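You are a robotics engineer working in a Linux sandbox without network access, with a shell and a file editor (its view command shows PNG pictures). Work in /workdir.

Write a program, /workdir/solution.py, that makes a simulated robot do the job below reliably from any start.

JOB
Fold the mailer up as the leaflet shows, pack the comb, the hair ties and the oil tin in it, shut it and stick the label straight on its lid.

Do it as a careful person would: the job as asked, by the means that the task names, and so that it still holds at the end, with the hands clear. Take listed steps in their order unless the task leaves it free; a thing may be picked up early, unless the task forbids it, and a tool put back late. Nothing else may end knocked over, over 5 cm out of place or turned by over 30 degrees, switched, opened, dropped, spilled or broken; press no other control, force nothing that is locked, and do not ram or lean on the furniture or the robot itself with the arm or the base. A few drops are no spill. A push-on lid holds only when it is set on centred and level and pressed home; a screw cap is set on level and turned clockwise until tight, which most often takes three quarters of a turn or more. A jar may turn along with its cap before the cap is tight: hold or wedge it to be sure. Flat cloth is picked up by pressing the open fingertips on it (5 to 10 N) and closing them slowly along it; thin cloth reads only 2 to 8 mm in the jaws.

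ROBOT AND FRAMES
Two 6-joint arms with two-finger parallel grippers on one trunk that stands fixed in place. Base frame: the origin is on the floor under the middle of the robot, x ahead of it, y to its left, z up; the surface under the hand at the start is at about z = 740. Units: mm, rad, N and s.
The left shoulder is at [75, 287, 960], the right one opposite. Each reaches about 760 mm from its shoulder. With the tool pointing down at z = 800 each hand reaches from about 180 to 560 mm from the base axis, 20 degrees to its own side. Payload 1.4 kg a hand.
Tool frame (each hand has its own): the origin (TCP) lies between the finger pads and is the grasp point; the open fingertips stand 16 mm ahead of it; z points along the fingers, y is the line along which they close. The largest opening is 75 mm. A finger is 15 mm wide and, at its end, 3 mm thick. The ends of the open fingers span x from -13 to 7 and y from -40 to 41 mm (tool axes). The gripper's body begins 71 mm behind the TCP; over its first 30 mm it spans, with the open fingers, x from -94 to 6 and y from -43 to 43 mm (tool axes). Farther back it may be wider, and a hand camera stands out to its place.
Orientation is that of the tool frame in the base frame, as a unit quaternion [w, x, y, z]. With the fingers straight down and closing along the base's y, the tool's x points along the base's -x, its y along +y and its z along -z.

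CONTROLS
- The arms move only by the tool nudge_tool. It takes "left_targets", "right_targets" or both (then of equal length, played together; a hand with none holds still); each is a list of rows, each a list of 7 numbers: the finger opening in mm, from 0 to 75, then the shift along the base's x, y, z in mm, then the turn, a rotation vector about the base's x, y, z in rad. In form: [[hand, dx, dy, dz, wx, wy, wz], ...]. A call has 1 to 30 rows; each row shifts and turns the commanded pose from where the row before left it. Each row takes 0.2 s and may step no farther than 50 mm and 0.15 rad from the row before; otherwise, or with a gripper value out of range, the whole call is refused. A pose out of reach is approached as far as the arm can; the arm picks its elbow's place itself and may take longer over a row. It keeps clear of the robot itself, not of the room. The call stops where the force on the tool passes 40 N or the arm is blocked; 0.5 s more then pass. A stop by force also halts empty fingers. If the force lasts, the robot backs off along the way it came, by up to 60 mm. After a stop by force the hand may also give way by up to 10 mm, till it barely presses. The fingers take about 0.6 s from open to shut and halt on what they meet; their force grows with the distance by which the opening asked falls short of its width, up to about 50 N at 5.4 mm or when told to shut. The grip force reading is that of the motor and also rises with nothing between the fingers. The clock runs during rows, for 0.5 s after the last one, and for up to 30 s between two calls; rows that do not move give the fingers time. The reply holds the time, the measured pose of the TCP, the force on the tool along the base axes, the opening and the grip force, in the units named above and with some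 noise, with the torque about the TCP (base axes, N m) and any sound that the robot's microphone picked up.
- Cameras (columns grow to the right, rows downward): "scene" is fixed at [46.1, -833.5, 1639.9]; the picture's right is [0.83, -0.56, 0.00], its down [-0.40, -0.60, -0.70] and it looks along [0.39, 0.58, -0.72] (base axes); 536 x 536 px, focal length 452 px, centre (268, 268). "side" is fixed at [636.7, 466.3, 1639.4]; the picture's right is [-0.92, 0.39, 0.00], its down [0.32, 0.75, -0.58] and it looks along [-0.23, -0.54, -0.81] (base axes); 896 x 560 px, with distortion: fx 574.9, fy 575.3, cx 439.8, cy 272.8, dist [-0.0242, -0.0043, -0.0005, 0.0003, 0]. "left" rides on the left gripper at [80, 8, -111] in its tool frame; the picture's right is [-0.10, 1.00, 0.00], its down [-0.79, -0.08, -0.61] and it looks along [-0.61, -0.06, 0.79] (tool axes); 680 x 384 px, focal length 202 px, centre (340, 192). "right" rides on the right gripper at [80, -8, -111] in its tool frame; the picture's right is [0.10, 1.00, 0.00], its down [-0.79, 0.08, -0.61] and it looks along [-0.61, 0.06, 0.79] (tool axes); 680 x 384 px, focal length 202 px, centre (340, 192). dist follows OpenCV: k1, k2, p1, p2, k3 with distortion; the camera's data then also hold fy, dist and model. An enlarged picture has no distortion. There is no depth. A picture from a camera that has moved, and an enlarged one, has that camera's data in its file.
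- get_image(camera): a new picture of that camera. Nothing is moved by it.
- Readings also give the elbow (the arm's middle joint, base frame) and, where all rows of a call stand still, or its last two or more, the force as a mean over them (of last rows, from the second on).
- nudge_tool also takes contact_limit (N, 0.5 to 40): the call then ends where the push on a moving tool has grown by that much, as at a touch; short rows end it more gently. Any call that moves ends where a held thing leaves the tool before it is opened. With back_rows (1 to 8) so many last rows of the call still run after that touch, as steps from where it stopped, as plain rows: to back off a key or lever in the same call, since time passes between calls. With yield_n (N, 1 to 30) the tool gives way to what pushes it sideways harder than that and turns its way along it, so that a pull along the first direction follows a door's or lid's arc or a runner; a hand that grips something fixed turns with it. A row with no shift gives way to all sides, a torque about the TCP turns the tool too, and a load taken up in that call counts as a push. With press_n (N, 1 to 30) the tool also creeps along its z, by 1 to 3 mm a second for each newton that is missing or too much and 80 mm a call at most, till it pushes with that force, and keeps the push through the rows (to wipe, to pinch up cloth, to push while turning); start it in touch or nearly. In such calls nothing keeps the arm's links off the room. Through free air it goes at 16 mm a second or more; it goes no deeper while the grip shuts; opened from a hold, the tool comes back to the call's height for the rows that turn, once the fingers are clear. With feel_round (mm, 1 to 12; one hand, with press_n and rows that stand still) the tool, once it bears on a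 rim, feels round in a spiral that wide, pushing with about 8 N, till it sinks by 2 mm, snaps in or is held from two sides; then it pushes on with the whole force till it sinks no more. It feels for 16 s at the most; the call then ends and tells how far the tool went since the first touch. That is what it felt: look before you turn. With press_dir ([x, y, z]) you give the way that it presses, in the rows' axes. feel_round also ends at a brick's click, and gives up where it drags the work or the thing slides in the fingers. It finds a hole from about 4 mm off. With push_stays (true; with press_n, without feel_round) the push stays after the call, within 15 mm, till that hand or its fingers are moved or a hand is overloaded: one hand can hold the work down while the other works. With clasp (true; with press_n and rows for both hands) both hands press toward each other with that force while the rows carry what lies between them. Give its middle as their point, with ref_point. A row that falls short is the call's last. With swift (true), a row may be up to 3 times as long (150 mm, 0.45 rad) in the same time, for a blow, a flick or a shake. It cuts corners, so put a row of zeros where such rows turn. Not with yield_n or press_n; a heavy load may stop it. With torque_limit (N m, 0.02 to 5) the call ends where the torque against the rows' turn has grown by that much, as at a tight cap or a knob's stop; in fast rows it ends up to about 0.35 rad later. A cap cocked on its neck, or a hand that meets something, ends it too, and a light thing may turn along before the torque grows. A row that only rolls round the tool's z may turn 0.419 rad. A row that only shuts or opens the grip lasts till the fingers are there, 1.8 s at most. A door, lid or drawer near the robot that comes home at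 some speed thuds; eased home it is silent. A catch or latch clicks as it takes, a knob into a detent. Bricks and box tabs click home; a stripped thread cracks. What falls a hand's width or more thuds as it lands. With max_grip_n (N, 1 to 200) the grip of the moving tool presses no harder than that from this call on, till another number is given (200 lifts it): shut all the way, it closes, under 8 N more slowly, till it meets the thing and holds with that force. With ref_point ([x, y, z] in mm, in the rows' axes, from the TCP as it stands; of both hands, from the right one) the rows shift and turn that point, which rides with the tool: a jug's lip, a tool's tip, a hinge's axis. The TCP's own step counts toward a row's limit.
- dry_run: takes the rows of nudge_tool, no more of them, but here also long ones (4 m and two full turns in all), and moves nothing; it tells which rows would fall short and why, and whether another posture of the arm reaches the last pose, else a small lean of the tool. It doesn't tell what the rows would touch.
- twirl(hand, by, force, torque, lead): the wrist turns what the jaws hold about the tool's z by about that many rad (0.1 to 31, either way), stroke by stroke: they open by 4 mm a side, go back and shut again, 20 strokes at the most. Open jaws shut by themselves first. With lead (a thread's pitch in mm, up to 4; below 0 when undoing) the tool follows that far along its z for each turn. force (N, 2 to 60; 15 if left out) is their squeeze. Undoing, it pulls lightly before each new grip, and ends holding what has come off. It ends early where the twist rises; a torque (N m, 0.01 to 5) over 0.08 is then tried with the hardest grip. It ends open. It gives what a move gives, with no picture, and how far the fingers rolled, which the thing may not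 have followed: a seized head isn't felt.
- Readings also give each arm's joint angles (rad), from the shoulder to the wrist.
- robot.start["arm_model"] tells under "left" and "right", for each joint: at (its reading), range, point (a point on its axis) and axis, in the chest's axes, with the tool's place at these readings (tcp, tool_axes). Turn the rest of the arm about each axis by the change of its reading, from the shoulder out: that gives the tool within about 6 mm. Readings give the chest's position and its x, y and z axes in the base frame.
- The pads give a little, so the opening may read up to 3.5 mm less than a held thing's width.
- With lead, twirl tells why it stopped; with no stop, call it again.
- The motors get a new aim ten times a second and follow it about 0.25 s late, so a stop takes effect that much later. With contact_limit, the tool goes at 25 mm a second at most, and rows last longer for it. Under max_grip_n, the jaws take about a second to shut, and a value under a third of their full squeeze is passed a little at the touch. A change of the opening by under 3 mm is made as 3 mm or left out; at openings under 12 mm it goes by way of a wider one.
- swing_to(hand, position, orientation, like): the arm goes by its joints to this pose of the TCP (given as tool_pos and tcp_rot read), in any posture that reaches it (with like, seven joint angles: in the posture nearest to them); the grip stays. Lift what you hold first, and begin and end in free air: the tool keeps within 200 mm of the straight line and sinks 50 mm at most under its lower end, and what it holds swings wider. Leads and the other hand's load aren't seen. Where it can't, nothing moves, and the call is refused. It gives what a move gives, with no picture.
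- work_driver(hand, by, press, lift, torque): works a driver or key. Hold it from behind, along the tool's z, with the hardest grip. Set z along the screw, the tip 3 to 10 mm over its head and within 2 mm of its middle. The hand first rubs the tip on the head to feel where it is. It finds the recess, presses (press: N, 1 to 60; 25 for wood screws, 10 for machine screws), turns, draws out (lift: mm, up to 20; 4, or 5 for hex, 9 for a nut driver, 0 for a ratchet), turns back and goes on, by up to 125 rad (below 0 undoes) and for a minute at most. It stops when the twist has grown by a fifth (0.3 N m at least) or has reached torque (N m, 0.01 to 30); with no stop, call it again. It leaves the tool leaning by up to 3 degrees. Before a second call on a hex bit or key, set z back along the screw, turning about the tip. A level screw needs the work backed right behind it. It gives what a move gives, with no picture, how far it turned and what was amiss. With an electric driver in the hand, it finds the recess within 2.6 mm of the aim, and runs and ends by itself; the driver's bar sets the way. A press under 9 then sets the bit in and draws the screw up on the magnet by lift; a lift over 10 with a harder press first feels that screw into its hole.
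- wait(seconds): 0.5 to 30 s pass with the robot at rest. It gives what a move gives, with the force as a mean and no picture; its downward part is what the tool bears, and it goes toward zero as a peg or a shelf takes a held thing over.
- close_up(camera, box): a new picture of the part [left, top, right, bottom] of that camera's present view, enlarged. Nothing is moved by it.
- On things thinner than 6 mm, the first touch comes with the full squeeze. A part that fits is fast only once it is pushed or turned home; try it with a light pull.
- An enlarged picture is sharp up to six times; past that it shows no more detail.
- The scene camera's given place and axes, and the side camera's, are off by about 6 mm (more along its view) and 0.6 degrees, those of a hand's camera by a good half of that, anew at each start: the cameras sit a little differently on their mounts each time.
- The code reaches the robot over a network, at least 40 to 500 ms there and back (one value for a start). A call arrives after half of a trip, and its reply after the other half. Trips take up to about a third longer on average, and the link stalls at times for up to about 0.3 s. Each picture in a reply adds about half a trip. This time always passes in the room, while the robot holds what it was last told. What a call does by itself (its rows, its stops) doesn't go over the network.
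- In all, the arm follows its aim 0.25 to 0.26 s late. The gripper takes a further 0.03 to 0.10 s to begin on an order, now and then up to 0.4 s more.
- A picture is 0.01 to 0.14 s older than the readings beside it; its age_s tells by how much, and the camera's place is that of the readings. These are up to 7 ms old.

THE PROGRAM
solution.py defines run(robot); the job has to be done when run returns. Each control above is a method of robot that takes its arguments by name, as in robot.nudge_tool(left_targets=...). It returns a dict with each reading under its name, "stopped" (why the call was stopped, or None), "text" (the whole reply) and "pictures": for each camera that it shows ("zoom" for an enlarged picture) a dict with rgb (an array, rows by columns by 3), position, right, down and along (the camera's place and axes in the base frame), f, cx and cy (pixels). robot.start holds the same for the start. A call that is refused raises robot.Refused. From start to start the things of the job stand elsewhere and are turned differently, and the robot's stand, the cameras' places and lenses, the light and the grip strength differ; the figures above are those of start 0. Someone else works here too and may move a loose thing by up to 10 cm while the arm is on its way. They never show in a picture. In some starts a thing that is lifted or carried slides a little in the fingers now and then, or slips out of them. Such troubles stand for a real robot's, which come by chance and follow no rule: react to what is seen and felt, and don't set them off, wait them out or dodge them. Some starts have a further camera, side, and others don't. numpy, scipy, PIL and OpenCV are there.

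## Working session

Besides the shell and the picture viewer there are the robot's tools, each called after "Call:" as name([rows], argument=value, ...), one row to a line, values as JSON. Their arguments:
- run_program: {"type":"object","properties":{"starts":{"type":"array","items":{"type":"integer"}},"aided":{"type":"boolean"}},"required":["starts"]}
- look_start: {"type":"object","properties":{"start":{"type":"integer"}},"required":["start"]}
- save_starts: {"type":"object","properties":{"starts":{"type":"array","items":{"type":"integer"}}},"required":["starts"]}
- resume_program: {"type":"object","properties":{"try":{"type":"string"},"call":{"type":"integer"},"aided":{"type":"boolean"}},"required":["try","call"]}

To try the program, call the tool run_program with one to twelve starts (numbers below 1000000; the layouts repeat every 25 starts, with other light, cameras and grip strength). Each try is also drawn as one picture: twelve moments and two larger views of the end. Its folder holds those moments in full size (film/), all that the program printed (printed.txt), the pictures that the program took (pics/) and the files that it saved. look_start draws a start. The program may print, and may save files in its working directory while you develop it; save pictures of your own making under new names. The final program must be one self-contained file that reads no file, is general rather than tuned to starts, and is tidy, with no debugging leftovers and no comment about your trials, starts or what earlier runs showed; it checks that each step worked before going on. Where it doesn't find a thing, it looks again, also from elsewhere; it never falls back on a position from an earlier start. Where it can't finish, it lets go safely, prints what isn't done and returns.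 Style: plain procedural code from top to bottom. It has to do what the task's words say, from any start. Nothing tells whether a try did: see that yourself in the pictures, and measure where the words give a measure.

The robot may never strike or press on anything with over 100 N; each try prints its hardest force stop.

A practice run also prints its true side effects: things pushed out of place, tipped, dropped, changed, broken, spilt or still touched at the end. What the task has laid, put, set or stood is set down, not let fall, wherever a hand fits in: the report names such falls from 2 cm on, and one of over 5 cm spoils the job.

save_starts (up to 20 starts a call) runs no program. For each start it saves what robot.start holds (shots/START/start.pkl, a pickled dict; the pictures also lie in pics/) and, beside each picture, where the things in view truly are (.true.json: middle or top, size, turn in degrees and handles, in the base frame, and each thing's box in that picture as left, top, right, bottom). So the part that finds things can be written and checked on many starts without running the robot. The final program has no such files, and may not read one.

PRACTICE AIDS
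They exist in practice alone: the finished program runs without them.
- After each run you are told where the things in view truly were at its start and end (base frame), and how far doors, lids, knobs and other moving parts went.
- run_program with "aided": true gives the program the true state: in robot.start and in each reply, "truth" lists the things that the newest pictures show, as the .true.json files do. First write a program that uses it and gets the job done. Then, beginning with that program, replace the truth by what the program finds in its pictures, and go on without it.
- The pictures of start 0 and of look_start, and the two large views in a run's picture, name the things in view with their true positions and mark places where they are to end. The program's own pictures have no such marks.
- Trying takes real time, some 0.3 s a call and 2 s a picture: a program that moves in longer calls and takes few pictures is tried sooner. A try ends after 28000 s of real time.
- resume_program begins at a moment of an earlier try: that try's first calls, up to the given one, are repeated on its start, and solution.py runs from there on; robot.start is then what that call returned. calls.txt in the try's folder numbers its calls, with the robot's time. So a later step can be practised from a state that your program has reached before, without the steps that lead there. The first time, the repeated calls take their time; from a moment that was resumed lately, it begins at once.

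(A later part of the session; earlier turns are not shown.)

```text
truly, at the start (base frame, mm): mailer middle [285.0, -35.0, 741.0], turned -71.0 degrees; comb middle [654.0, 158.0, 748.0], turned 17.0 degrees; mailer inside top [288.0, -34.0, 743.0], turned -71.0 degrees; hair ties middle [397.0, 272.0, 748.0], turned -109.0 degrees; oil tin middle [494.0, 217.0, 749.0], turned 150.0 degrees; label middle [554.0, -376.0, 815.0], turned -77.0 degrees; mailer left back ear middle [329.0, 109.0, 741.0], turned to 0.0 degrees (shut 90.0, open 0.0); mailer left wall top middle [229.0, 122.0, 741.0], turned to 0.0 degrees (shut 90.0, open 0.0); mailer left outer wall middle [241.0, 88.0, 741.0], turned to -0.0 degrees (shut 90.0, open 0.0); mailer left inner wall middle [217.0, 155.0, 741.0], turned to 0.0 degrees (shut 90.0, open 0.0); mailer left lid wing middle [419.0, 130.0, 741.0], turned to 0.0 degrees (shut 90.0, open 0.0); mailer right outer wall middle [328.0, -159.0, 741.0], turned to -0.0 degrees (shut 90.0, open 0.0); mailer back wall middle [371.0, -5.0, 741.0], turned to -0.0 degrees (shut 90.0, open 0.0); mailer right wall top middle [340.0, -193.0, 741.0], turned to 0.0 degrees (shut 90.0, open 0.0); mailer left front ear middle [159.0, 49.0, 741.0], turned to -0.0 degrees (shut 90.0, open 0.0); mailer right front ear middle [240.0, -180.0, 741.0], turned to -0.0 degrees (shut 90.0, open 0.0)
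truly, at the end (base frame, mm): mailer middle [400.0, -31.0, 741.0], turned -55.0 degrees; comb middle [430.0, -10.0, 751.0], turned -55.0 degrees; mailer inside top [403.0, -29.0, 743.0], turned -55.0 degrees; hair ties middle [403.0, -61.0, 751.0], turned 125.0 degrees; oil tin middle [361.0, -4.0, 752.0], turned 94.0 degrees; label middle [408.0, -49.0, 806.0], turned -56.0 degrees; mailer right front ear middle [427.0, -128.0, 773.0], turned to 89.5 degrees (shut 90.0, open 0.0); mailer right wall top middle [454.0, -109.0, 806.0], turned to 94.1 degrees (shut 90.0, open 0.0); mailer front wall middle [351.0, -65.0, 774.0], turned to 89.2 degrees (shut 90.0, open 0.0); mailer tuck flap middle [354.0, -64.0, 773.0], turned to 88.5 degrees (shut 90.0, open 0.0); mailer right lid wing middle [450.0, -101.0, 780.0], turned to 93.5 degrees (shut 90.0, open 0.0); mailer right outer wall middle [456.0, -112.0, 774.0], turned to 89.6 degrees (shut 90.0, open 0.0); mailer right inner wall middle [452.0, -106.0, 774.0], turned to 85.3 degrees (shut 90.0, open 0.0); mailer lid middle [400.0, -31.0, 804.0], turned to 91.1 degrees (shut 90.0, open 0.0); mailer left wall top middle [345.0, 47.0, 806.0], turned to 91.8 degrees (shut 90.0, open 0.0); mailer left back ear middle [371.0, 65.0, 772.0], turned to 89.5 degrees (shut 90.0, open 0.0)
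truly, parts that move: mailer left back ear turns from 90 (shut) to 0 (open) degrees: 0 at the start, -27.8 to 147.8 on the way, 89.5 at the end; mailer left wall top turns from 90 (shut) to 0 (open) degrees: 0 at the start, 0 to 99.4 on the way, 91.8 at the end; mailer left outer wall turns from 90 (shut) to 0 (open) degrees: -0 at the start, -0 to 90.4 on the way, 89.6 at the end; mailer left inner wall turns from 90 (shut) to 0 (open) degrees: 0 at the start, 0 to 103 on the way, 87.5 at the end; mailer left lid wing turns from 90 (shut) to 0 (open) degrees: 0 at the start, -5.2 to 158.2 on the way, 94.3 at the end; mailer right outer wall turns from 90 (shut) to 0 (open) degrees: -0 at the start, -0.1 to 90.4 on the way, 89.6 at the end; mailer back wall turns from 90 (shut) to 0 (open) degrees: -0 at the start, -0.1 to 147.7 on the way, 91.2 at the end; mailer right wall top turns from 90 (shut) to 0 (open) degrees: 0 at the start, 0 to 99.3 on the way, 94.1 at the end

start 821: the program ran to its end; ended at 1489 s after 893 calls; force stops 0; side effects: none; picture: runs/096_start821/film.png
truly, at the start (base frame, mm): mailer middle [316.0, -49.0, 741.0], turned -116.0 degrees; comb middle [576.0, 112.0, 748.0], turned -125.0 degrees; mailer inside top [319.0, -51.0, 743.0], turned -116.0 degrees; hair ties middle [326.0, 265.0, 748.0], turned -70.0 degrees; oil tin middle [526.0, 315.0, 749.0], turned -68.0 degrees; label middle [344.0, -418.0, 815.0], turned -76.0 degrees; mailer back wall middle [398.0, -90.0, 741.0], turned to -0.0 degrees (shut 90.0, open 0.0); mailer right outer wall middle [258.0, -167.0, 741.0], turned to -0.0 degrees (shut 90.0, open 0.0); mailer right back ear middle [344.0, -198.0, 741.0], turned to 0.0 degrees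 (shut 90.0, open 0.0); mailer front wall middle [234.0, -9.0, 741.0], turned to 0.0 degrees (shut 90.0, open 0.0); mailer right wall top middle [243.0, -199.0, 741.0], turned to 0.0 degrees (shut 90.0, open 0.0); mailer right front ear middle [182.0, -119.0, 741.0], turned to -0.0 degrees (shut 90.0, open 0.0); mailer left front ear middle [288.0, 99.0, 741.0], turned to -0.0 degrees (shut 90.0, open 0.0); mailer lid middle [479.0, -129.0, 741.0], turned to -0.0 degrees (shut 90.0, open 0.0); mailer left back ear middle [450.0, 20.0, 741.0], turned to 0.0 degrees (shut 90.0, open 0.0); mailer left outer wall middle [373.0, 68.0, 741.0], turned to -0.0 degrees (shut 90.0, open 0.0)
truly, at the end (base frame, mm): mailer middle [396.0, -27.0, 741.0], turned -56.0 degrees; comb middle [427.0, -6.0, 751.0], turned 124.0 degrees; mailer inside top [399.0, -24.0, 743.0], turned -56.0 degrees; hair ties middle [402.0, -60.0, 751.0], turned -56.0 degrees; oil tin middle [358.0, -1.0, 752.0], turned -140.0 degrees; label middle [404.0, -45.0, 806.0], turned -56.0 degrees; label feeder middle [386.0, -408.0, 777.0], turned -76.0 degrees; mailer right front ear middle [422.0, -124.0, 773.0], turned to 89.5 degrees (shut 90.0, open 0.0); mailer right wall top middle [450.0, -105.0, 806.0], turned to 94.6 degrees (shut 90.0, open 0.0); mailer front wall middle [347.0, -60.0, 774.0], turned to 89.2 degrees (shut 90.0, open 0.0); mailer tuck flap middle [350.0, -58.0, 773.0], turned to 88.5 degrees (shut 90.0, open 0.0); mailer right outer wall middle [452.0, -108.0, 774.0], turned to 89.6 degrees (shut 90.0, open 0.0); mailer right lid wing middle [445.0, -97.0, 780.0], turned to 94.6 degrees (shut 90.0, open 0.0); mailer right inner wall middle [448.0, -102.0, 774.0], turned to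 84.8 degrees (shut 90.0, open 0.0); mailer lid middle [396.0, -27.0, 804.0], turned to 91.1 degrees (shut 90.0, open 0.0); mailer left wall top middle [343.0, 52.0, 807.0], turned to 81.6 degrees (shut 90.0, open 0.0)
truly, parts that move: mailer back wall turns from 90 (shut) to 0 (open) degrees: -0 at the start, -0.1 to 148 on the way, 91.2 at the end; mailer right outer wall turns from 90 (shut) to 0 (open) degrees: -0 at the start, -0.1 to 90.4 on the way, 89.6 at the end; mailer right back ear turns from 90 (shut) to 0 (open) degrees: 0 at the start, -27.8 to 148.2 on the way, 89.5 at the end; mailer front wall turns from 90 (shut) to 0 (open) degrees: 0 at the start, 0 to 149.4 on the way, 89.2 at the end; mailer right wall top turns from 90 (shut) to 0 (open) degrees: 0 at the start, 0 to 99.7 on the way, 94.6 at the end; mailer right front ear turns from 90 (shut) to 0 (open) degrees: -0 at the start, -32.1 to 152.1 on the way, 89.5 at the end; mailer left front ear turns from 90 (shut) to 0 (open) degrees: -0 at the start, -32.1 to 155.1 on the way, 89.5 at the end; mailer lid turns from 90 (shut) to 0 (open) degrees: -0 at the start, -4.7 to 91.2 on the way, 91.1 at the end

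start 822: the program ran to its end; ended at 1387 s after 818 calls; force stops 1, the hardest at 40 N; side effects: none; picture: runs/096_start822/film.png
truly, at the start (base frame, mm): mailer middle [313.0, -4.0, 741.0], turned -68.0 degrees; comb middle [619.0, 320.0, 748.0], turned 14.0 degrees; mailer inside top [317.0, -2.0, 743.0], turned -68.0 degrees; hair ties middle [435.0, 397.0, 748.0], turned 43.0 degrees; oil tin middle [360.0, 240.0, 749.0], turned -49.0 degrees; label middle [412.0, -304.0, 815.0], turned -96.0 degrees; mailer left inner wall middle [239.0, 184.0, 741.0], turned to 0.0 degrees (shut 90.0, open 0.0); mailer left wall top middle [252.0, 152.0, 741.0], turned to 0.0 degrees (shut 90.0, open 0.0); mailer left back ear middle [352.0, 142.0, 741.0], turned to 0.0 degrees (shut 90.0, open 0.0); mailer front wall middle [228.0, -37.0, 741.0], turned to 0.0 degrees (shut 90.0, open 0.0); mailer left outer wall middle [265.0, 118.0, 741.0], turned to -0.0 degrees (shut 90.0, open 0.0); mailer right front ear middle [274.0, -149.0, 741.0], turned to -0.0 degrees (shut 90.0, open 0.0); mailer left lid wing middle [442.0, 167.0, 741.0], turned to 0.0 degrees (shut 90.0, open 0.0); mailer right outer wall middle [362.0, -125.0, 741.0], turned to -0.0 degrees (shut 90.0, open 0.0); mailer left front ear middle [185.0, 76.0, 741.0], turned to -0.0 degrees (shut 90.0, open 0.0); mailer right wall top middle [375.0, -159.0, 741.0], turned to 0.0 degrees (shut 90.0, open 0.0)
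truly, at the end (base frame, mm): mailer middle [380.0, -45.0, 741.0], turned -58.0 degrees; comb middle [412.0, -27.0, 751.0], turned -58.0 degrees; mailer inside top [383.0, -42.0, 743.0], turned -58.0 degrees; hair ties middle [380.0, -77.0, 751.0], turned -58.0 degrees; oil tin middle [343.0, -16.0, 752.0], turned -111.0 degrees; label middle [389.0, -61.0, 806.0], turned -58.0 degrees; label feeder middle [454.0, -308.0, 777.0], turned -96.0 degrees; mailer right front ear middle [403.0, -143.0, 773.0], turned to 89.5 degrees (shut 90.0, open 0.0); mailer right wall top middle [431.0, -125.0, 806.0], turned to 94.6 degrees (shut 90.0, open 0.0); mailer front wall middle [330.0, -76.0, 774.0], turned to 89.4 degrees (shut 90.0, open 0.0); mailer tuck flap middle [332.0, -75.0, 773.0], turned to 88.3 degrees (shut 90.0, open 0.0); mailer right outer wall middle [432.0, -128.0, 774.0], turned to 89.6 degrees (shut 90.0, open 0.0); mailer right lid wing middle [426.0, -116.0, 780.0], turned to 95.2 degrees (shut 90.0, open 0.0); mailer right inner wall middle [429.0, -122.0, 774.0], turned to 84.7 degrees (shut 90.0, open 0.0); mailer lid middle [380.0, -44.0, 804.0], turned to 91.3 degrees (shut 90.0, open 0.0); mailer left wall top middle [329.0, 36.0, 806.0], turned to 92.1 degrees (shut 90.0, open 0.0)
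truly, parts that move: mailer left inner wall turns from 90 (shut) to 0 (open) degrees: 0 at the start, 0 to 111.5 on the way, 87.3 at the end; mailer left wall top turns from 90 (shut) to 0 (open) degrees: 0 at the start, 0 to 99.1 on the way, 92.1 at the end; mailer left back ear turns from 90 (shut) to 0 (open) degrees: 0 at the start, -27.8 to 148.1 on the way, 89.5 at the end; mailer front wall turns from 90 (shut) to 0 (open) degrees: 0 at the start, 0 to 149.5 on the way, 89.4 at the end; mailer left outer wall turns from 90 (shut) to 0 (open) degrees: -0 at the start, -0 to 90.4 on the way, 89.6 at the end; mailer right front ear turns from 90 (shut) to 0 (open) degrees: -0 at the start, -32.7 to 151.3 on the way, 89.5 at the end; mailer left lid wing turns from 90 (shut) to 0 (open) degrees: 0 at the start, -4.6 to 158.9 on the way, 94.1 at the end; mailer right outer wall turns from 90 (shut) to 0 (open) degrees: -0 at the start, -0 to 90.4 on the way, 89.6 at the end
```

```bash
cd /workdir; for d in runs/096*; do echo "$d: $(cat $d/printed.txt)"; done; cmp solution.py old/final_096.py && echo same; ls runs/096_start819/film; grep -a -i -h "stop\|thud" runs/096*/calls.txt | cut -c1-200 | head -20
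```

```text
runs/096_start802: 
runs/096_start809: 
runs/096_start813: 
runs/096_start814: 
runs/096_start815: 
runs/096_start816: 
runs/096_start817: 
runs/096_start818: 
runs/096_start819: 
runs/096_start820: 
runs/096_start821: 
runs/096_start822: 
same
00_0s.png
01_54s.png
02_94s.png
03_156s.png
04_250s.png
05_393s.png
06_543s.png
07_753s.png
08_931s.png
09_1150s.png
10_1347s.png
11_1589s.png
```

View /workdir/runs/096_start819/film.png

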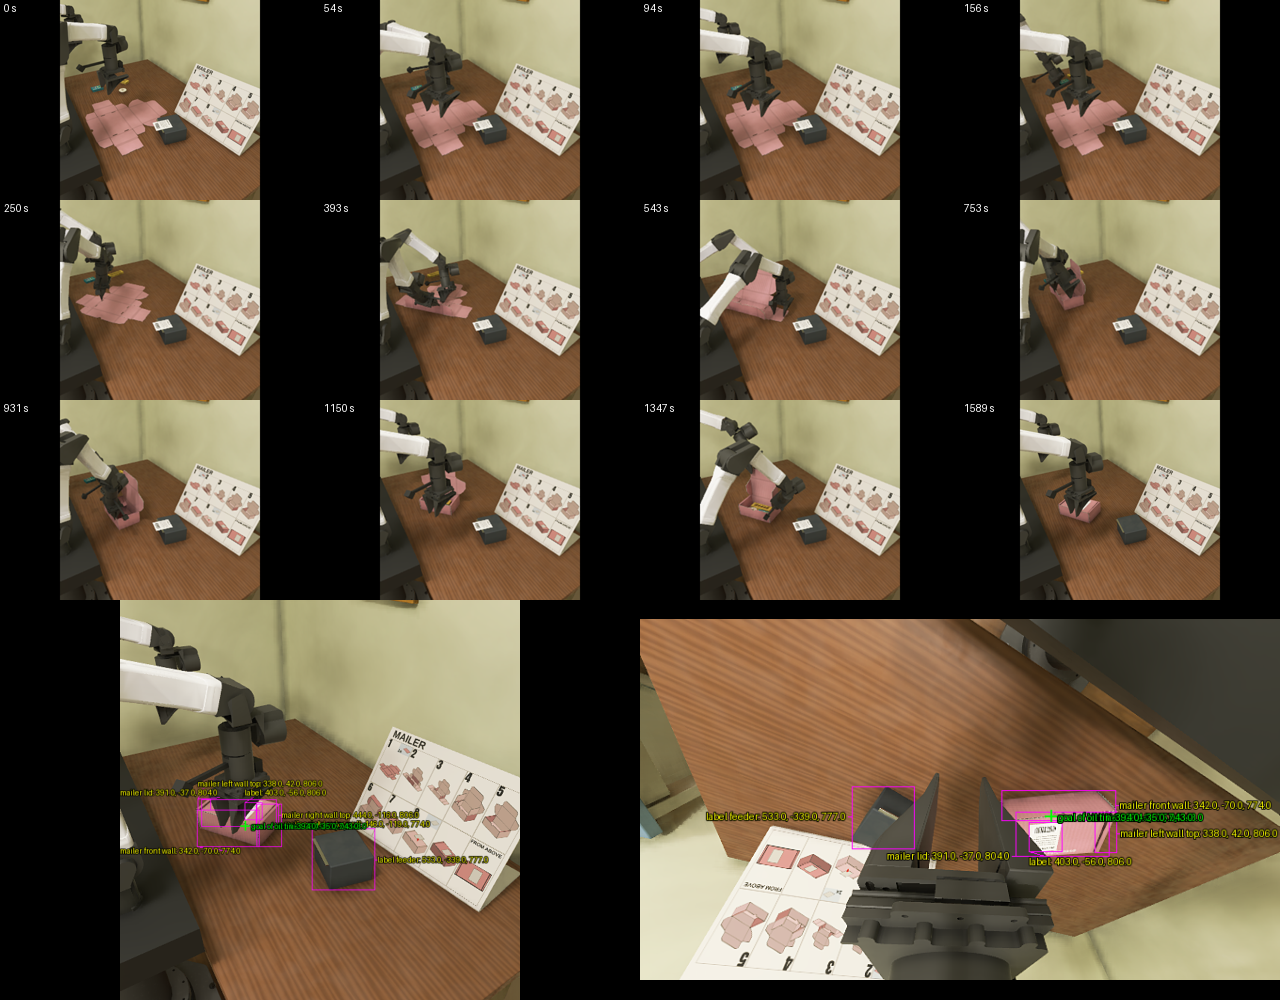

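```bash
cd /workdir; python3 - <<'EOF'
from PIL import Image
import glob
fs=sorted(glob.glob('runs/096*/film.png'))
W=Image.new('RGB',(1600,900))
for i,f in enumerate(fs):
    im=Image.open(f).convert('RGB').crop((640,620,1280,980)).resize((400,225))
    W.paste(im,((i%4)*400,(i//4)*225))
ims=sorted(glob.glob('runs/096_start819/film/*.png'))
im=Image.open('runs/096_start819/film.png').convert('RGB').crop((690,820,900,980)).rotate(180).resize((295,225),Image.LANCZOS); W.paste(im,(0,675))
W.save('/tmp/ends.png')
EOF
ls runs/096_start819/pics | tail -5
```

```text
961_zoom.png
962_zoom.json
962_zoom.png
963_zoom.json
963_zoom.png
```

View /tmp/ends.png

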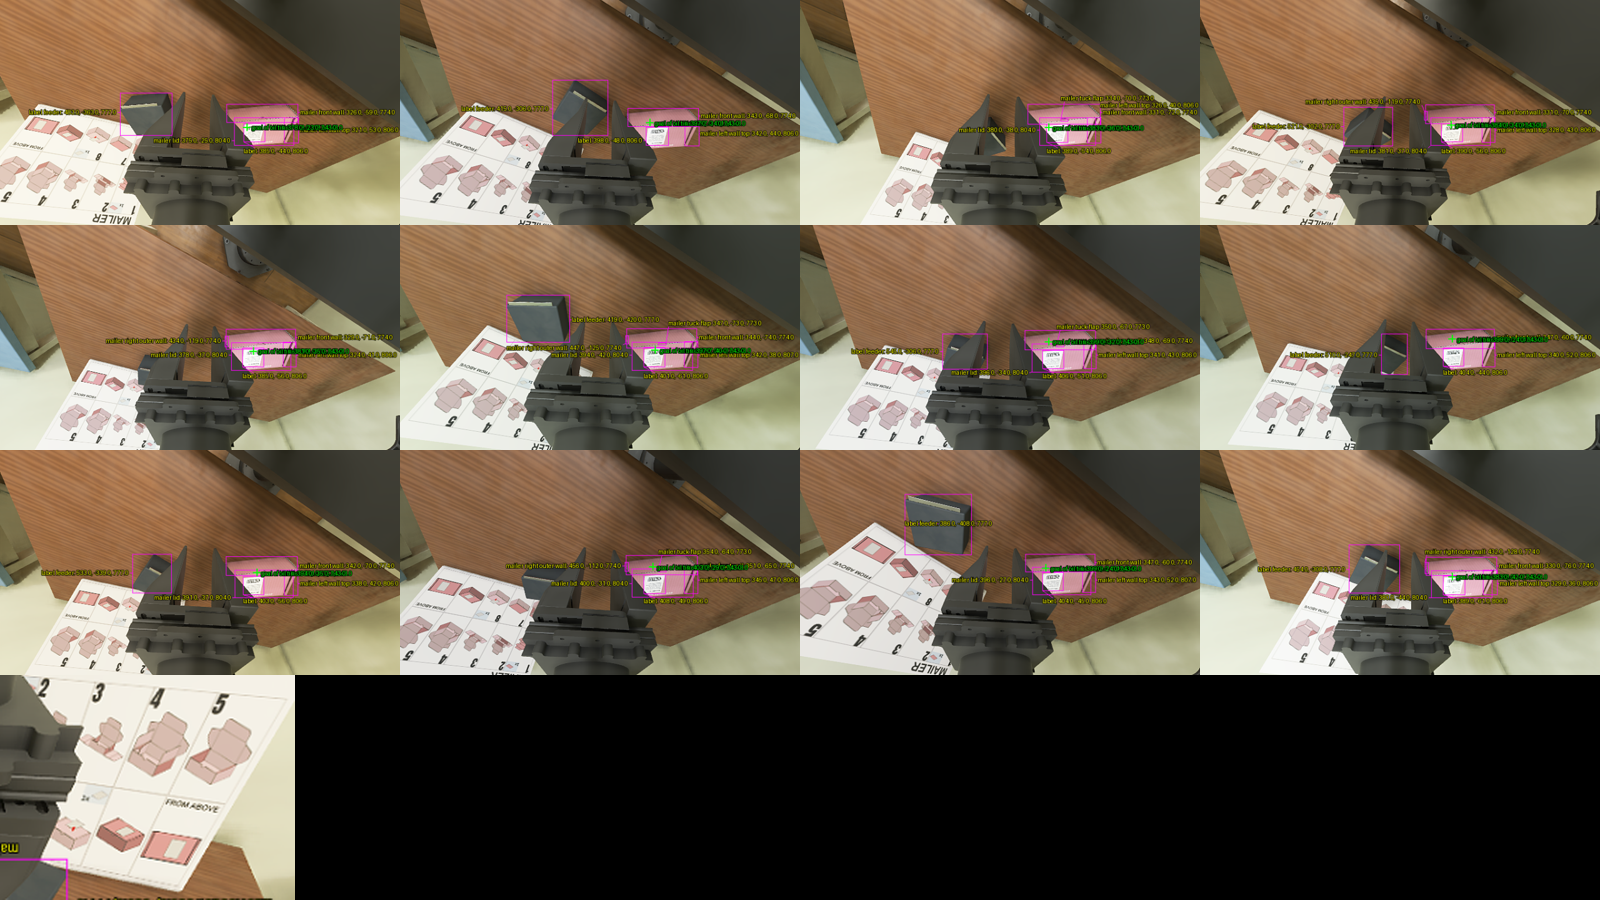

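Call:
run_program(starts=[900,901,903,904,905,906,907,908,910,911,912,924])

```text
start 900: the program ran to its end; ended at 1779 s after 890 calls; force stops 0; side effects: none; picture: runs/097_start900/film.png
truly, at the start (base frame, mm): mailer middle [277.0, -119.0, 741.0], turned -109.0 degrees; comb middle [609.0, -22.0, 748.0], turned -86.0 degrees; mailer inside top [281.0, -120.0, 743.0], turned -109.0 degrees; hair ties middle [272.0, 241.0, 748.0], turned -31.0 degrees; oil tin middle [508.0, 249.0, 749.0], turned 157.0 degrees; label middle [471.0, -350.0, 815.0], turned -115.0 degrees; mailer left inner wall middle [343.0, 72.0, 741.0], turned to 0.0 degrees (shut 90.0, open 0.0); mailer back wall middle [363.0, -149.0, 741.0], turned to -0.0 degrees (shut 90.0, open 0.0); mailer left wall top middle [332.0, 39.0, 741.0], turned to 0.0 degrees (shut 90.0, open 0.0); mailer left outer wall middle [320.0, 5.0, 741.0], turned to -0.0 degrees (shut 90.0, open 0.0); mailer right outer wall middle [234.0, -243.0, 741.0], turned to -0.0 degrees (shut 90.0, open 0.0); mailer left front ear middle [231.0, 25.0, 741.0], turned to -0.0 degrees (shut 90.0, open 0.0); mailer right back ear middle [322.0, -263.0, 741.0], turned to 0.0 degrees (shut 90.0, open 0.0); mailer front wall middle [191.0, -89.0, 741.0], turned to 0.0 degrees (shut 90.0, open 0.0); mailer right wall top middle [222.0, -277.0, 741.0], turned to 0.0 degrees (shut 90.0, open 0.0); mailer lid middle [448.0, -179.0, 741.0], turned to -0.0 degrees (shut 90.0, open 0.0)
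truly, at the end (base frame, mm): mailer middle [389.0, -38.0, 741.0], turned -57.0 degrees; comb middle [421.0, -18.0, 751.0], turned -57.0 degrees; mailer inside top [392.0, -35.0, 743.0], turned -57.0 degrees; hair ties middle [393.0, -70.0, 751.0], turned -56.0 degrees; oil tin middle [349.0, -6.0, 752.0], turned 96.0 degrees; label middle [398.0, -55.0, 806.0], turned -57.0 degrees; mailer right front ear middle [413.0, -135.0, 773.0], turned to 89.5 degrees (shut 90.0, open 0.0); mailer right wall top middle [441.0, -117.0, 806.0], turned to 93.3 degrees (shut 90.0, open 0.0); label feeder middle [510.0, -369.0, 777.0], turned -115.0 degrees; mailer front wall middle [339.0, -70.0, 774.0], turned to 89.4 degrees (shut 90.0, open 0.0); mailer tuck flap middle [342.0, -68.0, 773.0], turned to 88.3 degrees (shut 90.0, open 0.0); mailer right outer wall middle [443.0, -120.0, 774.0], turned to 89.6 degrees (shut 90.0, open 0.0); mailer right lid wing middle [436.0, -108.0, 780.0], turned to 94.4 degrees (shut 90.0, open 0.0); mailer right inner wall middle [439.0, -114.0, 774.0], turned to 86.0 degrees (shut 90.0, open 0.0); mailer left wall top middle [337.0, 42.0, 806.0], turned to 92.2 degrees (shut 90.0, open 0.0); mailer left back ear middle [364.0, 60.0, 772.0], turned to 89.5 degrees (shut 90.0, open 0.0)
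truly, parts that move: mailer left inner wall turns from 90 (shut) to 0 (open) degrees: 0 at the start, 0 to 109.8 on the way, 87.1 at the end; mailer back wall turns from 90 (shut) to 0 (open) degrees: -0 at the start, -0.1 to 147.9 on the way, 91 at the end; mailer left wall top turns from 90 (shut) to 0 (open) degrees: 0 at the start, 0 to 99.7 on the way, 92.2 at the end; mailer left outer wall turns from 90 (shut) to 0 (open) degrees: -0 at the start, -0 to 90.4 on the way, 89.6 at the end; mailer right outer wall turns from 90 (shut) to 0 (open) degrees: -0 at the start, -0 to 90.4 on the way, 89.6 at the end; mailer left front ear turns from 90 (shut) to 0 (open) degrees: -0 at the start, -31.1 to 152.4 on the way, 89.5 at the end; mailer right back ear turns from 90 (shut) to 0 (open) degrees: 0 at the start, -27.8 to 147.1 on the way, 89.5 at the end; mailer front wall turns from 90 (shut) to 0 (open) degrees: 0 at the start, 0 to 149.2 on the way, 89.4 at the end

start 901: the program ran to its end; ended at 1382 s after 849 calls; force stops 2, the hardest at 40 N; side effects: none; picture: runs/097_start901/film.png
truly, at the start (base frame, mm): mailer middle [413.0, -140.0, 741.0], turned -100.0 degrees; comb middle [575.0, 231.0, 748.0], turned 58.0 degrees; mailer inside top [417.0, -141.0, 743.0], turned -100.0 degrees; hair ties middle [382.0, 171.0, 748.0], turned -10.0 degrees; oil tin middle [404.0, 289.0, 749.0], turned 98.0 degrees; label middle [590.0, -444.0, 815.0], turned -73.0 degrees; mailer front wall middle [323.0, -124.0, 741.0], turned to 0.0 degrees (shut 90.0, open 0.0); mailer right front ear middle [303.0, -243.0, 741.0], turned to -0.0 degrees (shut 90.0, open 0.0); mailer left front ear middle [346.0, -5.0, 741.0], turned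 to -0.0 degrees (shut 90.0, open 0.0); mailer right outer wall middle [389.0, -269.0, 741.0], turned to -0.0 degrees (shut 90.0, open 0.0); mailer left outer wall middle [437.0, -11.0, 741.0], turned to -0.0 degrees (shut 90.0, open 0.0); mailer right wall top middle [383.0, -304.0, 741.0], turned to 0.0 degrees (shut 90.0, open 0.0); mailer back wall middle [503.0, -157.0, 741.0], turned to -0.0 degrees (shut 90.0, open 0.0); mailer left wall top middle [443.0, 24.0, 741.0], turned to 0.0 degrees (shut 90.0, open 0.0); mailer right inner wall middle [377.0, -339.0, 741.0], turned to 0.0 degrees (shut 90.0, open 0.0); mailer right back ear middle [480.0, -276.0, 741.0], turned to 0.0 degrees (shut 90.0, open 0.0)
truly, at the end (base frame, mm): mailer middle [395.0, -36.0, 741.0], turned -57.0 degrees; comb middle [423.0, -14.0, 751.0], turned -57.0 degrees; mailer inside top [398.0, -34.0, 743.0], turned -57.0 degrees; hair ties middle [398.0, -68.0, 751.0], turned -56.0 degrees; oil tin middle [361.0, -14.0, 752.0], turned 31.0 degrees; label middle [404.0, -53.0, 806.0], turned -57.0 degrees; mailer right front ear middle [420.0, -134.0, 773.0], turned to 89.5 degrees (shut 90.0, open 0.0); mailer right wall top middle [447.0, -116.0, 806.0], turned to 93.5 degrees (shut 90.0, open 0.0); mailer front wall middle [345.0, -69.0, 774.0], turned to 89.3 degrees (shut 90.0, open 0.0); mailer tuck flap middle [348.0, -67.0, 773.0], turned to 88.4 degrees (shut 90.0, open 0.0); mailer right outer wall middle [449.0, -119.0, 774.0], turned to 89.6 degrees (shut 90.0, open 0.0); mailer right lid wing middle [442.0, -107.0, 780.0], turned to 94.7 degrees (shut 90.0, open 0.0); mailer right inner wall middle [445.0, -113.0, 774.0], turned to 85.8 degrees (shut 90.0, open 0.0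); mailer left wall top middle [343.0, 43.0, 807.0], turned to 86.7 degrees (shut 90.0, open 0.0); mailer left back ear middle [370.0, 61.0, 772.0], turned to 89.5 degrees (shut 90.0, open 0.0); mailer lid middle [395.0, -36.0, 804.0], turned to 91.2 degrees (shut 90.0, open 0.0)
truly, parts that move: mailer front wall turns from 90 (shut) to 0 (open) degrees: 0 at the start, 0 to 148.6 on the way, 89.3 at the end; mailer right front ear turns from 90 (shut) to 0 (open) degrees: -0 at the start, -28.7 to 151.1 on the way, 89.5 at the end; mailer left front ear turns from 90 (shut) to 0 (open) degrees: -0 at the start, -28.7 to 152.2 on the way, 89.5 at the end; mailer right outer wall turns from 90 (shut) to 0 (open) degrees: -0 at the start, -0 to 90.4 on the way, 89.6 at the end; mailer left outer wall turns from 90 (shut) to 0 (open) degrees: -0 at the start, -0 to 90.4 on the way, 89.6 at the end; mailer right wall top turns from 90 (shut) to 0 (open) degrees: 0 at the start, -0.3 to 99.3 on the way, 93.5 at the end; mailer back wall turns from 90 (shut) to 0 (open) degrees: -0 at the start, -0.1 to 148 on the way, 91.1 at the end; mailer left wall top turns from 90 (shut) to 0 (open) degrees: 0 at the start, 0 to 99.8 on the way, 86.7 at the end

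start 903: the program ran to its end; ended at 1541 s after 876 calls; force stops 0; side effects: none; picture: runs/097_start903/film.png
truly, at the start (base frame, mm): mailer middle [345.0, -126.0, 741.0], turned -61.0 degrees; comb middle [359.0, 211.0, 748.0], turned -109.0 degrees; mailer inside top [349.0, -124.0, 743.0], turned -61.0 degrees; hair ties middle [512.0, 306.0, 748.0], turned -10.0 degrees; oil tin middle [543.0, 161.0, 749.0], turned -37.0 degrees; label middle [529.0, -373.0, 815.0], turned -83.0 degrees; mailer front wall middle [266.0, -171.0, 741.0], turned to 0.0 degrees (shut 90.0, open 0.0); mailer left back ear middle [364.0, 24.0, 741.0], turned to 0.0 degrees (shut 90.0, open 0.0); mailer left inner wall middle [246.0, 50.0, 741.0], turned to 0.0 degrees (shut 90.0, open 0.0); mailer left wall top middle [263.0, 19.0, 741.0], turned to 0.0 degrees (shut 90.0, open 0.0); mailer left outer wall middle [281.0, -12.0, 741.0], turned to -0.0 degrees (shut 90.0, open 0.0); mailer back wall middle [425.0, -81.0, 741.0], turned to -0.0 degrees (shut 90.0, open 0.0); mailer left front ear middle [207.0, -65.0, 741.0], turned to -0.0 degrees (shut 90.0, open 0.0); mailer left lid wing middle [449.0, 60.0, 741.0], turned to 0.0 degrees (shut 90.0, open 0.0); mailer right outer wall middle [410.0, -240.0, 741.0], turned to -0.0 degrees (shut 90.0, open 0.0); mailer right front ear middle [326.0, -276.0, 741.0], turned to -0.0 degrees (shut 90.0, open 0.0)
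truly, at the end (base frame, mm): mailer middle [390.0, -41.0, 741.0], turned -55.0 degrees; comb middle [421.0, -21.0, 751.0], turned -55.0 degrees; mailer inside top [394.0, -38.0, 743.0], turned -55.0 degrees; hair ties middle [394.0, -76.0, 751.0], turned -55.0 degrees; oil tin middle [351.0, -11.0, 752.0], turned -88.0 degrees; label middle [398.0, -57.0, 806.0], turned -58.0 degrees; mailer right front ear middle [417.0, -138.0, 773.0], turned to 89.5 degrees (shut 90.0, open 0.0); mailer right wall top middle [445.0, -119.0, 806.0], turned to 94.1 degrees (shut 90.0, open 0.0); mailer front wall middle [341.0, -75.0, 774.0], turned to 89.4 degrees (shut 90.0, open 0.0); mailer tuck flap middle [344.0, -73.0, 773.0], turned to 88.3 degrees (shut 90.0, open 0.0); mailer right lid wing middle [439.0, -110.0, 780.0], turned to 95.1 degrees (shut 90.0, open 0.0); mailer right outer wall middle [446.0, -122.0, 774.0], turned to 89.6 degrees (shut 90.0, open 0.0); mailer right inner wall middle [442.0, -116.0, 774.0], turned to 85.2 degrees (shut 90.0, open 0.0); mailer lid middle [391.0, -41.0, 804.0], turned to 91.3 degrees (shut 90.0, open 0.0); mailer left wall top middle [336.0, 37.0, 806.0], turned to 92.0 degrees (shut 90.0, open 0.0); mailer right back ear middle [471.0, -101.0, 772.0], turned to 89.5 degrees (shut 90.0, open 0.0)
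truly, parts that move: mailer front wall turns from 90 (shut) to 0 (open) degrees: 0 at the start, 0 to 149.2 on the way, 89.4 at the end; mailer left back ear turns from 90 (shut) to 0 (open) degrees: 0 at the start, -26.6 to 148.8 on the way, 89.5 at the end; mailer left inner wall turns from 90 (shut) to 0 (open) degrees: 0 at the start, 0 to 111.3 on the way, 87.3 at the end; mailer left wall top turns from 90 (shut) to 0 (open) degrees: 0 at the start, 0 to 99.8 on the way, 92 at the end; mailer left outer wall turns from 90 (shut) to 0 (open) degrees: -0 at the start, -0 to 90.4 on the way, 89.6 at the end; mailer back wall turns from 90 (shut) to 0 (open) degrees: -0 at the start, -0.1 to 147.1 on the way, 91 at the end; mailer left front ear turns from 90 (shut) to 0 (open) degrees: -0 at the start, -31.2 to 151.2 on the way, 89.5 at the end; mailer left lid wing turns from 90 (shut) to 0 (open) degrees: 0 at the start, -5.7 to 160.4 on the way, 95 at the end

start 904: the program ran to its end; ended at 1509 s after 909 calls; force stops 1, the hardest at 40 N; side effects: none; picture: runs/097_start904/film.png
truly, at the start (base frame, mm): mailer middle [357.0, -96.0, 741.0], turned -108.0 degrees; comb middle [647.0, 220.0, 748.0], turned 93.0 degrees; mailer inside top [360.0, -97.0, 743.0], turned -108.0 degrees; hair ties middle [401.0, 236.0, 748.0], turned -80.0 degrees; oil tin middle [522.0, 155.0, 749.0], turned -38.0 degrees; label middle [526.0, -399.0, 815.0], turned -72.0 degrees; mailer front wall middle [270.0, -67.0, 741.0], turned to 0.0 degrees (shut 90.0, open 0.0); mailer right front ear middle [233.0, -183.0, 741.0], turned to -0.0 degrees (shut 90.0, open 0.0); mailer right outer wall middle [316.0, -220.0, 741.0], turned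 to -0.0 degrees (shut 90.0, open 0.0); mailer back wall middle [444.0, -125.0, 741.0], turned to -0.0 degrees (shut 90.0, open 0.0); mailer right wall top middle [304.0, -254.0, 741.0], turned to 0.0 degrees (shut 90.0, open 0.0); mailer right back ear middle [404.0, -239.0, 741.0], turned to 0.0 degrees (shut 90.0, open 0.0); mailer left front ear middle [309.0, 47.0, 741.0], turned to -0.0 degrees (shut 90.0, open 0.0); mailer left outer wall middle [397.0, 29.0, 741.0], turned to -0.0 degrees (shut 90.0, open 0.0); mailer right inner wall middle [293.0, -288.0, 741.0], turned to 0.0 degrees (shut 90.0, open 0.0); mailer left back ear middle [480.0, -9.0, 741.0], turned to 0.0 degrees (shut 90.0, open 0.0)
truly, at the end (base frame, mm): mailer middle [386.0, -41.0, 741.0], turned -55.0 degrees; comb middle [417.0, -21.0, 751.0], turned -56.0 degrees; mailer inside top [390.0, -39.0, 743.0], turned -55.0 degrees; hair ties middle [391.0, -75.0, 751.0], turned -56.0 degrees; oil tin middle [348.0, -14.0, 752.0], turned -89.0 degrees; label middle [394.0, -57.0, 806.0], turned -55.0 degrees; mailer right front ear middle [413.0, -138.0, 773.0], turned to 89.5 degrees (shut 90.0, open 0.0); mailer right wall top middle [440.0, -120.0, 806.0], turned to 93.9 degrees (shut 90.0, open 0.0); mailer front wall middle [338.0, -75.0, 774.0], turned to 89.2 degrees (shut 90.0, open 0.0); mailer tuck flap middle [340.0, -73.0, 773.0], turned to 88.5 degrees (shut 90.0, open 0.0); mailer right lid wing middle [435.0, -111.0, 780.0], turned to 95.3 degrees (shut 90.0, open 0.0); mailer right outer wall middle [442.0, -122.0, 774.0], turned to 89.6 degrees (shut 90.0, open 0.0); mailer right inner wall middle [438.0, -117.0, 774.0], turned to 85.5 degrees (shut 90.0, open 0.0);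 mailer lid middle [387.0, -41.0, 804.0], turned to 91.2 degrees (shut 90.0, open 0.0); mailer left wall top middle [332.0, 37.0, 806.0], turned to 91.9 degrees (shut 90.0, open 0.0); mailer left back ear middle [359.0, 55.0, 772.0], turned to 89.5 degrees (shut 90.0, open 0.0)
truly, parts that move: mailer front wall turns from 90 (shut) to 0 (open) degrees: 0 at the start, 0 to 149.5 on the way, 89.2 at the end; mailer right front ear turns from 90 (shut) to 0 (open) degrees: -0 at the start, -32.6 to 152.9 on the way, 89.5 at the end; mailer right outer wall turns from 90 (shut) to 0 (open) degrees: -0 at the start, -0 to 90.4 on the way, 89.6 at the end; mailer back wall turns from 90 (shut) to 0 (open) degrees: -0 at the start, -0.1 to 148.2 on the way, 91.1 at the end; mailer right wall top turns from 90 (shut) to 0 (open) degrees: 0 at the start, -0.1 to 99.7 on the way, 93.9 at the end; mailer right back ear turns from 90 (shut) to 0 (open) degrees: 0 at the start, -28.3 to 147.9 on the way, 89.5 at the end; mailer left front ear turns from 90 (shut) to 0 (open) degrees: -0 at the start, -32.6 to 153.5 on the way, 89.5 at the end; mailer left outer wall turns from 90 (shut) to 0 (open) degrees: -0 at the start, -0 to 90.4 on the way, 89.6 at the end

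start 905: the program ran to its end; ended at 1432 s after 890 calls; force stops 1, the hardest at 40 N; side effects: none; picture: runs/097_start905/film.png
truly, at the start (base frame, mm): mailer middle [359.0, -80.0, 741.0], turned -79.0 degrees; comb middle [708.0, 199.0, 748.0], turned 71.0 degrees; mailer inside top [363.0, -79.0, 743.0], turned -79.0 degrees; hair ties middle [546.0, 173.0, 748.0], turned -137.0 degrees; oil tin middle [555.0, 290.0, 749.0], turned -173.0 degrees; label middle [570.0, -483.0, 815.0], turned -78.0 degrees; mailer right front ear middle [293.0, -216.0, 741.0], turned to -0.0 degrees (shut 90.0, open 0.0); mailer front wall middle [269.0, -97.0, 741.0], turned to 0.0 degrees (shut 90.0, open 0.0); mailer right outer wall middle [384.0, -209.0, 741.0], turned to -0.0 degrees (shut 90.0, open 0.0); mailer right wall top middle [391.0, -244.0, 741.0], turned to 0.0 degrees (shut 90.0, open 0.0); mailer right inner wall middle [397.0, -279.0, 741.0], turned to 0.0 degrees (shut 90.0, open 0.0); mailer right back ear middle [470.0, -182.0, 741.0], turned to 0.0 degrees (shut 90.0, open 0.0); mailer left front ear middle [247.0, 22.0, 741.0], turned to -0.0 degrees (shut 90.0, open 0.0); mailer back wall middle [449.0, -63.0, 741.0], turned to -0.0 degrees (shut 90.0, open 0.0); mailer left outer wall middle [334.0, 48.0, 741.0], turned to -0.0 degrees (shut 90.0, open 0.0); mailer left wall top middle [327.0, 84.0, 741.0], turned to 0.0 degrees (shut 90.0, open 0.0)
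truly, at the end (base frame, mm): mailer middle [377.0, -40.0, 741.0], turned -56.0 degrees; comb middle [407.0, -20.0, 751.0], turned -57.0 degrees; mailer inside top [380.0, -38.0, 743.0], turned -56.0 degrees; hair ties middle [378.0, -73.0, 751.0], turned 123.0 degrees; oil tin middle [340.0, -14.0, 752.0], turned 110.0 degrees; label middle [386.0, -60.0, 806.0], turned -57.0 degrees; mailer right front ear middle [403.0, -138.0, 773.0], turned to 89.5 degrees (shut 90.0, open 0.0); mailer right wall top middle [430.0, -120.0, 806.0], turned to 94.6 degrees (shut 90.0, open 0.0); mailer front wall middle [328.0, -73.0, 774.0], turned to 89.3 degrees (shut 90.0, open 0.0); mailer tuck flap middle [330.0, -72.0, 773.0], turned to 88.3 degrees (shut 90.0, open 0.0); mailer right outer wall middle [432.0, -122.0, 774.0], turned to 89.6 degrees (shut 90.0, open 0.0); mailer right lid wing middle [425.0, -111.0, 780.0], turned to 94.2 degrees (shut 90.0, open 0.0); mailer right inner wall middle [428.0, -116.0, 774.0], turned to 84.8 degrees (shut 90.0, open 0.0); mailer lid middle [377.0, -40.0, 804.0], turned to 91.3 degrees (shut 90.0, open 0.0); mailer left wall top middle [324.0, 39.0, 806.0], turned to 92.1 degrees (shut 90.0, open 0.0); mailer left back ear middle [351.0, 56.0, 772.0], turned to 89.5 degrees (shut 90.0, open 0.0)
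truly, parts that move: mailer right front ear turns from 90 (shut) to 0 (open) degrees: -0 at the start, -35.6 to 152.2 on the way, 89.5 at the end; mailer front wall turns from 90 (shut) to 0 (open) degrees: 0 at the start, 0 to 150.2 on the way, 89.3 at the end; mailer right outer wall turns from 90 (shut) to 0 (open) degrees: -0 at the start, -0 to 90.4 on the way, 89.6 at the end; mailer right wall top turns from 90 (shut) to 0 (open) degrees: 0 at the start, -0.6 to 99 on the way, 94.6 at the end; mailer right inner wall turns from 90 (shut) to 0 (open) degrees: 0 at the start, 0 to 106.2 on the way, 84.8 at the end; mailer right back ear turns from 90 (shut) to 0 (open) degrees: 0 at the start, -28.2 to 147.9 on the way, 89.5 at the end; mailer left front ear turns from 90 (shut) to 0 (open) degrees: -0 at the start, -35.6 to 150.7 on the way, 89.5 at the end; mailer back wall turns from 90 (shut) to 0 (open) degrees: -0 at the start, -0.1 to 148.2 on the way, 91 at the end

start 906: the program ran to its end; ended at 1398 s after 872 calls; force stops 0; side effects: none; picture: runs/097_start906/film.png
truly, at the start (base frame, mm): mailer middle [291.0, -47.0, 741.0], turned -75.0 degrees; comb middle [561.0, 274.0, 748.0], turned 129.0 degrees; mailer inside top [295.0, -46.0, 743.0], turned -75.0 degrees; hair ties middle [353.0, 330.0, 748.0], turned -87.0 degrees; oil tin middle [437.0, 227.0, 749.0], turned -38.0 degrees; label middle [375.0, -365.0, 815.0], turned -63.0 degrees; mailer back wall middle [380.0, -23.0, 741.0], turned to -0.0 degrees (shut 90.0, open 0.0); mailer right outer wall middle [325.0, -174.0, 741.0], turned to -0.0 degrees (shut 90.0, open 0.0); mailer front wall middle [203.0, -71.0, 741.0], turned to 0.0 degrees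 (shut 90.0, open 0.0); mailer right back ear middle [410.0, -141.0, 741.0], turned to 0.0 degrees (shut 90.0, open 0.0); mailer right wall top middle [335.0, -208.0, 741.0], turned to 0.0 degrees (shut 90.0, open 0.0); mailer right front ear middle [236.0, -188.0, 741.0], turned to -0.0 degrees (shut 90.0, open 0.0); mailer left inner wall middle [239.0, 148.0, 741.0], turned to 0.0 degrees (shut 90.0, open 0.0); mailer left wall top middle [248.0, 114.0, 741.0], turned to 0.0 degrees (shut 90.0, open 0.0); mailer left back ear middle [347.0, 93.0, 741.0], turned to 0.0 degrees (shut 90.0, open 0.0); mailer left outer wall middle [257.0, 79.0, 741.0], turned to -0.0 degrees (shut 90.0, open 0.0)
truly, at the end (base frame, mm): mailer middle [375.0, -40.0, 741.0], turned -58.0 degrees; comb middle [406.0, -20.0, 751.0], turned 122.0 degrees; mailer inside top [379.0, -38.0, 743.0], turned -58.0 degrees; hair ties middle [376.0, -72.0, 751.0], turned 122.0 degrees; oil tin middle [337.0, -9.0, 752.0], turned -97.0 degrees; label middle [383.0, -57.0, 806.0], turned -57.0 degrees; label feeder middle [413.0, -346.0, 777.0], turned -63.0 degrees; mailer right front ear middle [398.0, -138.0, 773.0], turned to 89.5 degrees (shut 90.0, open 0.0); mailer right wall top middle [426.0, -121.0, 806.0], turned to 93.6 degrees (shut 90.0, open 0.0); mailer front wall middle [325.0, -72.0, 774.0], turned to 89.3 degrees (shut 90.0, open 0.0); mailer tuck flap middle [328.0, -70.0, 774.0], turned to 88.8 degrees (shut 90.0, open 0.0); mailer right lid wing middle [421.0, -112.0, 781.0], turned to 95.4 degrees (shut 90.0, open 0.0); mailer right outer wall middle [428.0, -124.0, 774.0], turned to 89.6 degrees (shut 90.0, open 0.0); mailer right inner wall middle [424.0, -118.0, 774.0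], turned to 85.8 degrees (shut 90.0, open 0.0); mailer left wall top middle [324.0, 40.0, 806.0], turned to 90.9 degrees (shut 90.0, open 0.0); mailer left back ear middle [352.0, 57.0, 772.0], turned to 89.5 degrees (shut 90.0, open 0.0)
truly, parts that move: mailer back wall turns from 90 (shut) to 0 (open) degrees: -0 at the start, -0 to 147.4 on the way, 91.1 at the end; mailer right outer wall turns from 90 (shut) to 0 (open) degrees: -0 at the start, -0 to 90.5 on the way, 89.6 at the end; mailer front wall turns from 90 (shut) to 0 (open) degrees: 0 at the start, 0 to 149.3 on the way, 89.3 at the end; mailer right back ear turns from 90 (shut) to 0 (open) degrees: 0 at the start, -27.3 to 147.7 on the way, 89.5 at the end; mailer right wall top turns from 90 (shut) to 0 (open) degrees: 0 at the start, -0.1 to 99.6 on the way, 93.6 at the end; mailer right front ear turns from 90 (shut) to 0 (open) degrees: -0 at the start, -31.7 to 151.4 on the way, 89.5 at the end; mailer left inner wall turns from 90 (shut) to 0 (open) degrees: 0 at the start, 0 to 113 on the way, 88.5 at the end; mailer left wall top turns from 90 (shut) to 0 (open) degrees: 0 at the start, 0 to 99.8 on the way, 90.9 at the end

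start 907: the program ran to its end; ended at 1780 s after 885 calls; force stops 1, the hardest at 40 N; side effects: kit label is still touched; picture: runs/097_start907/film.png
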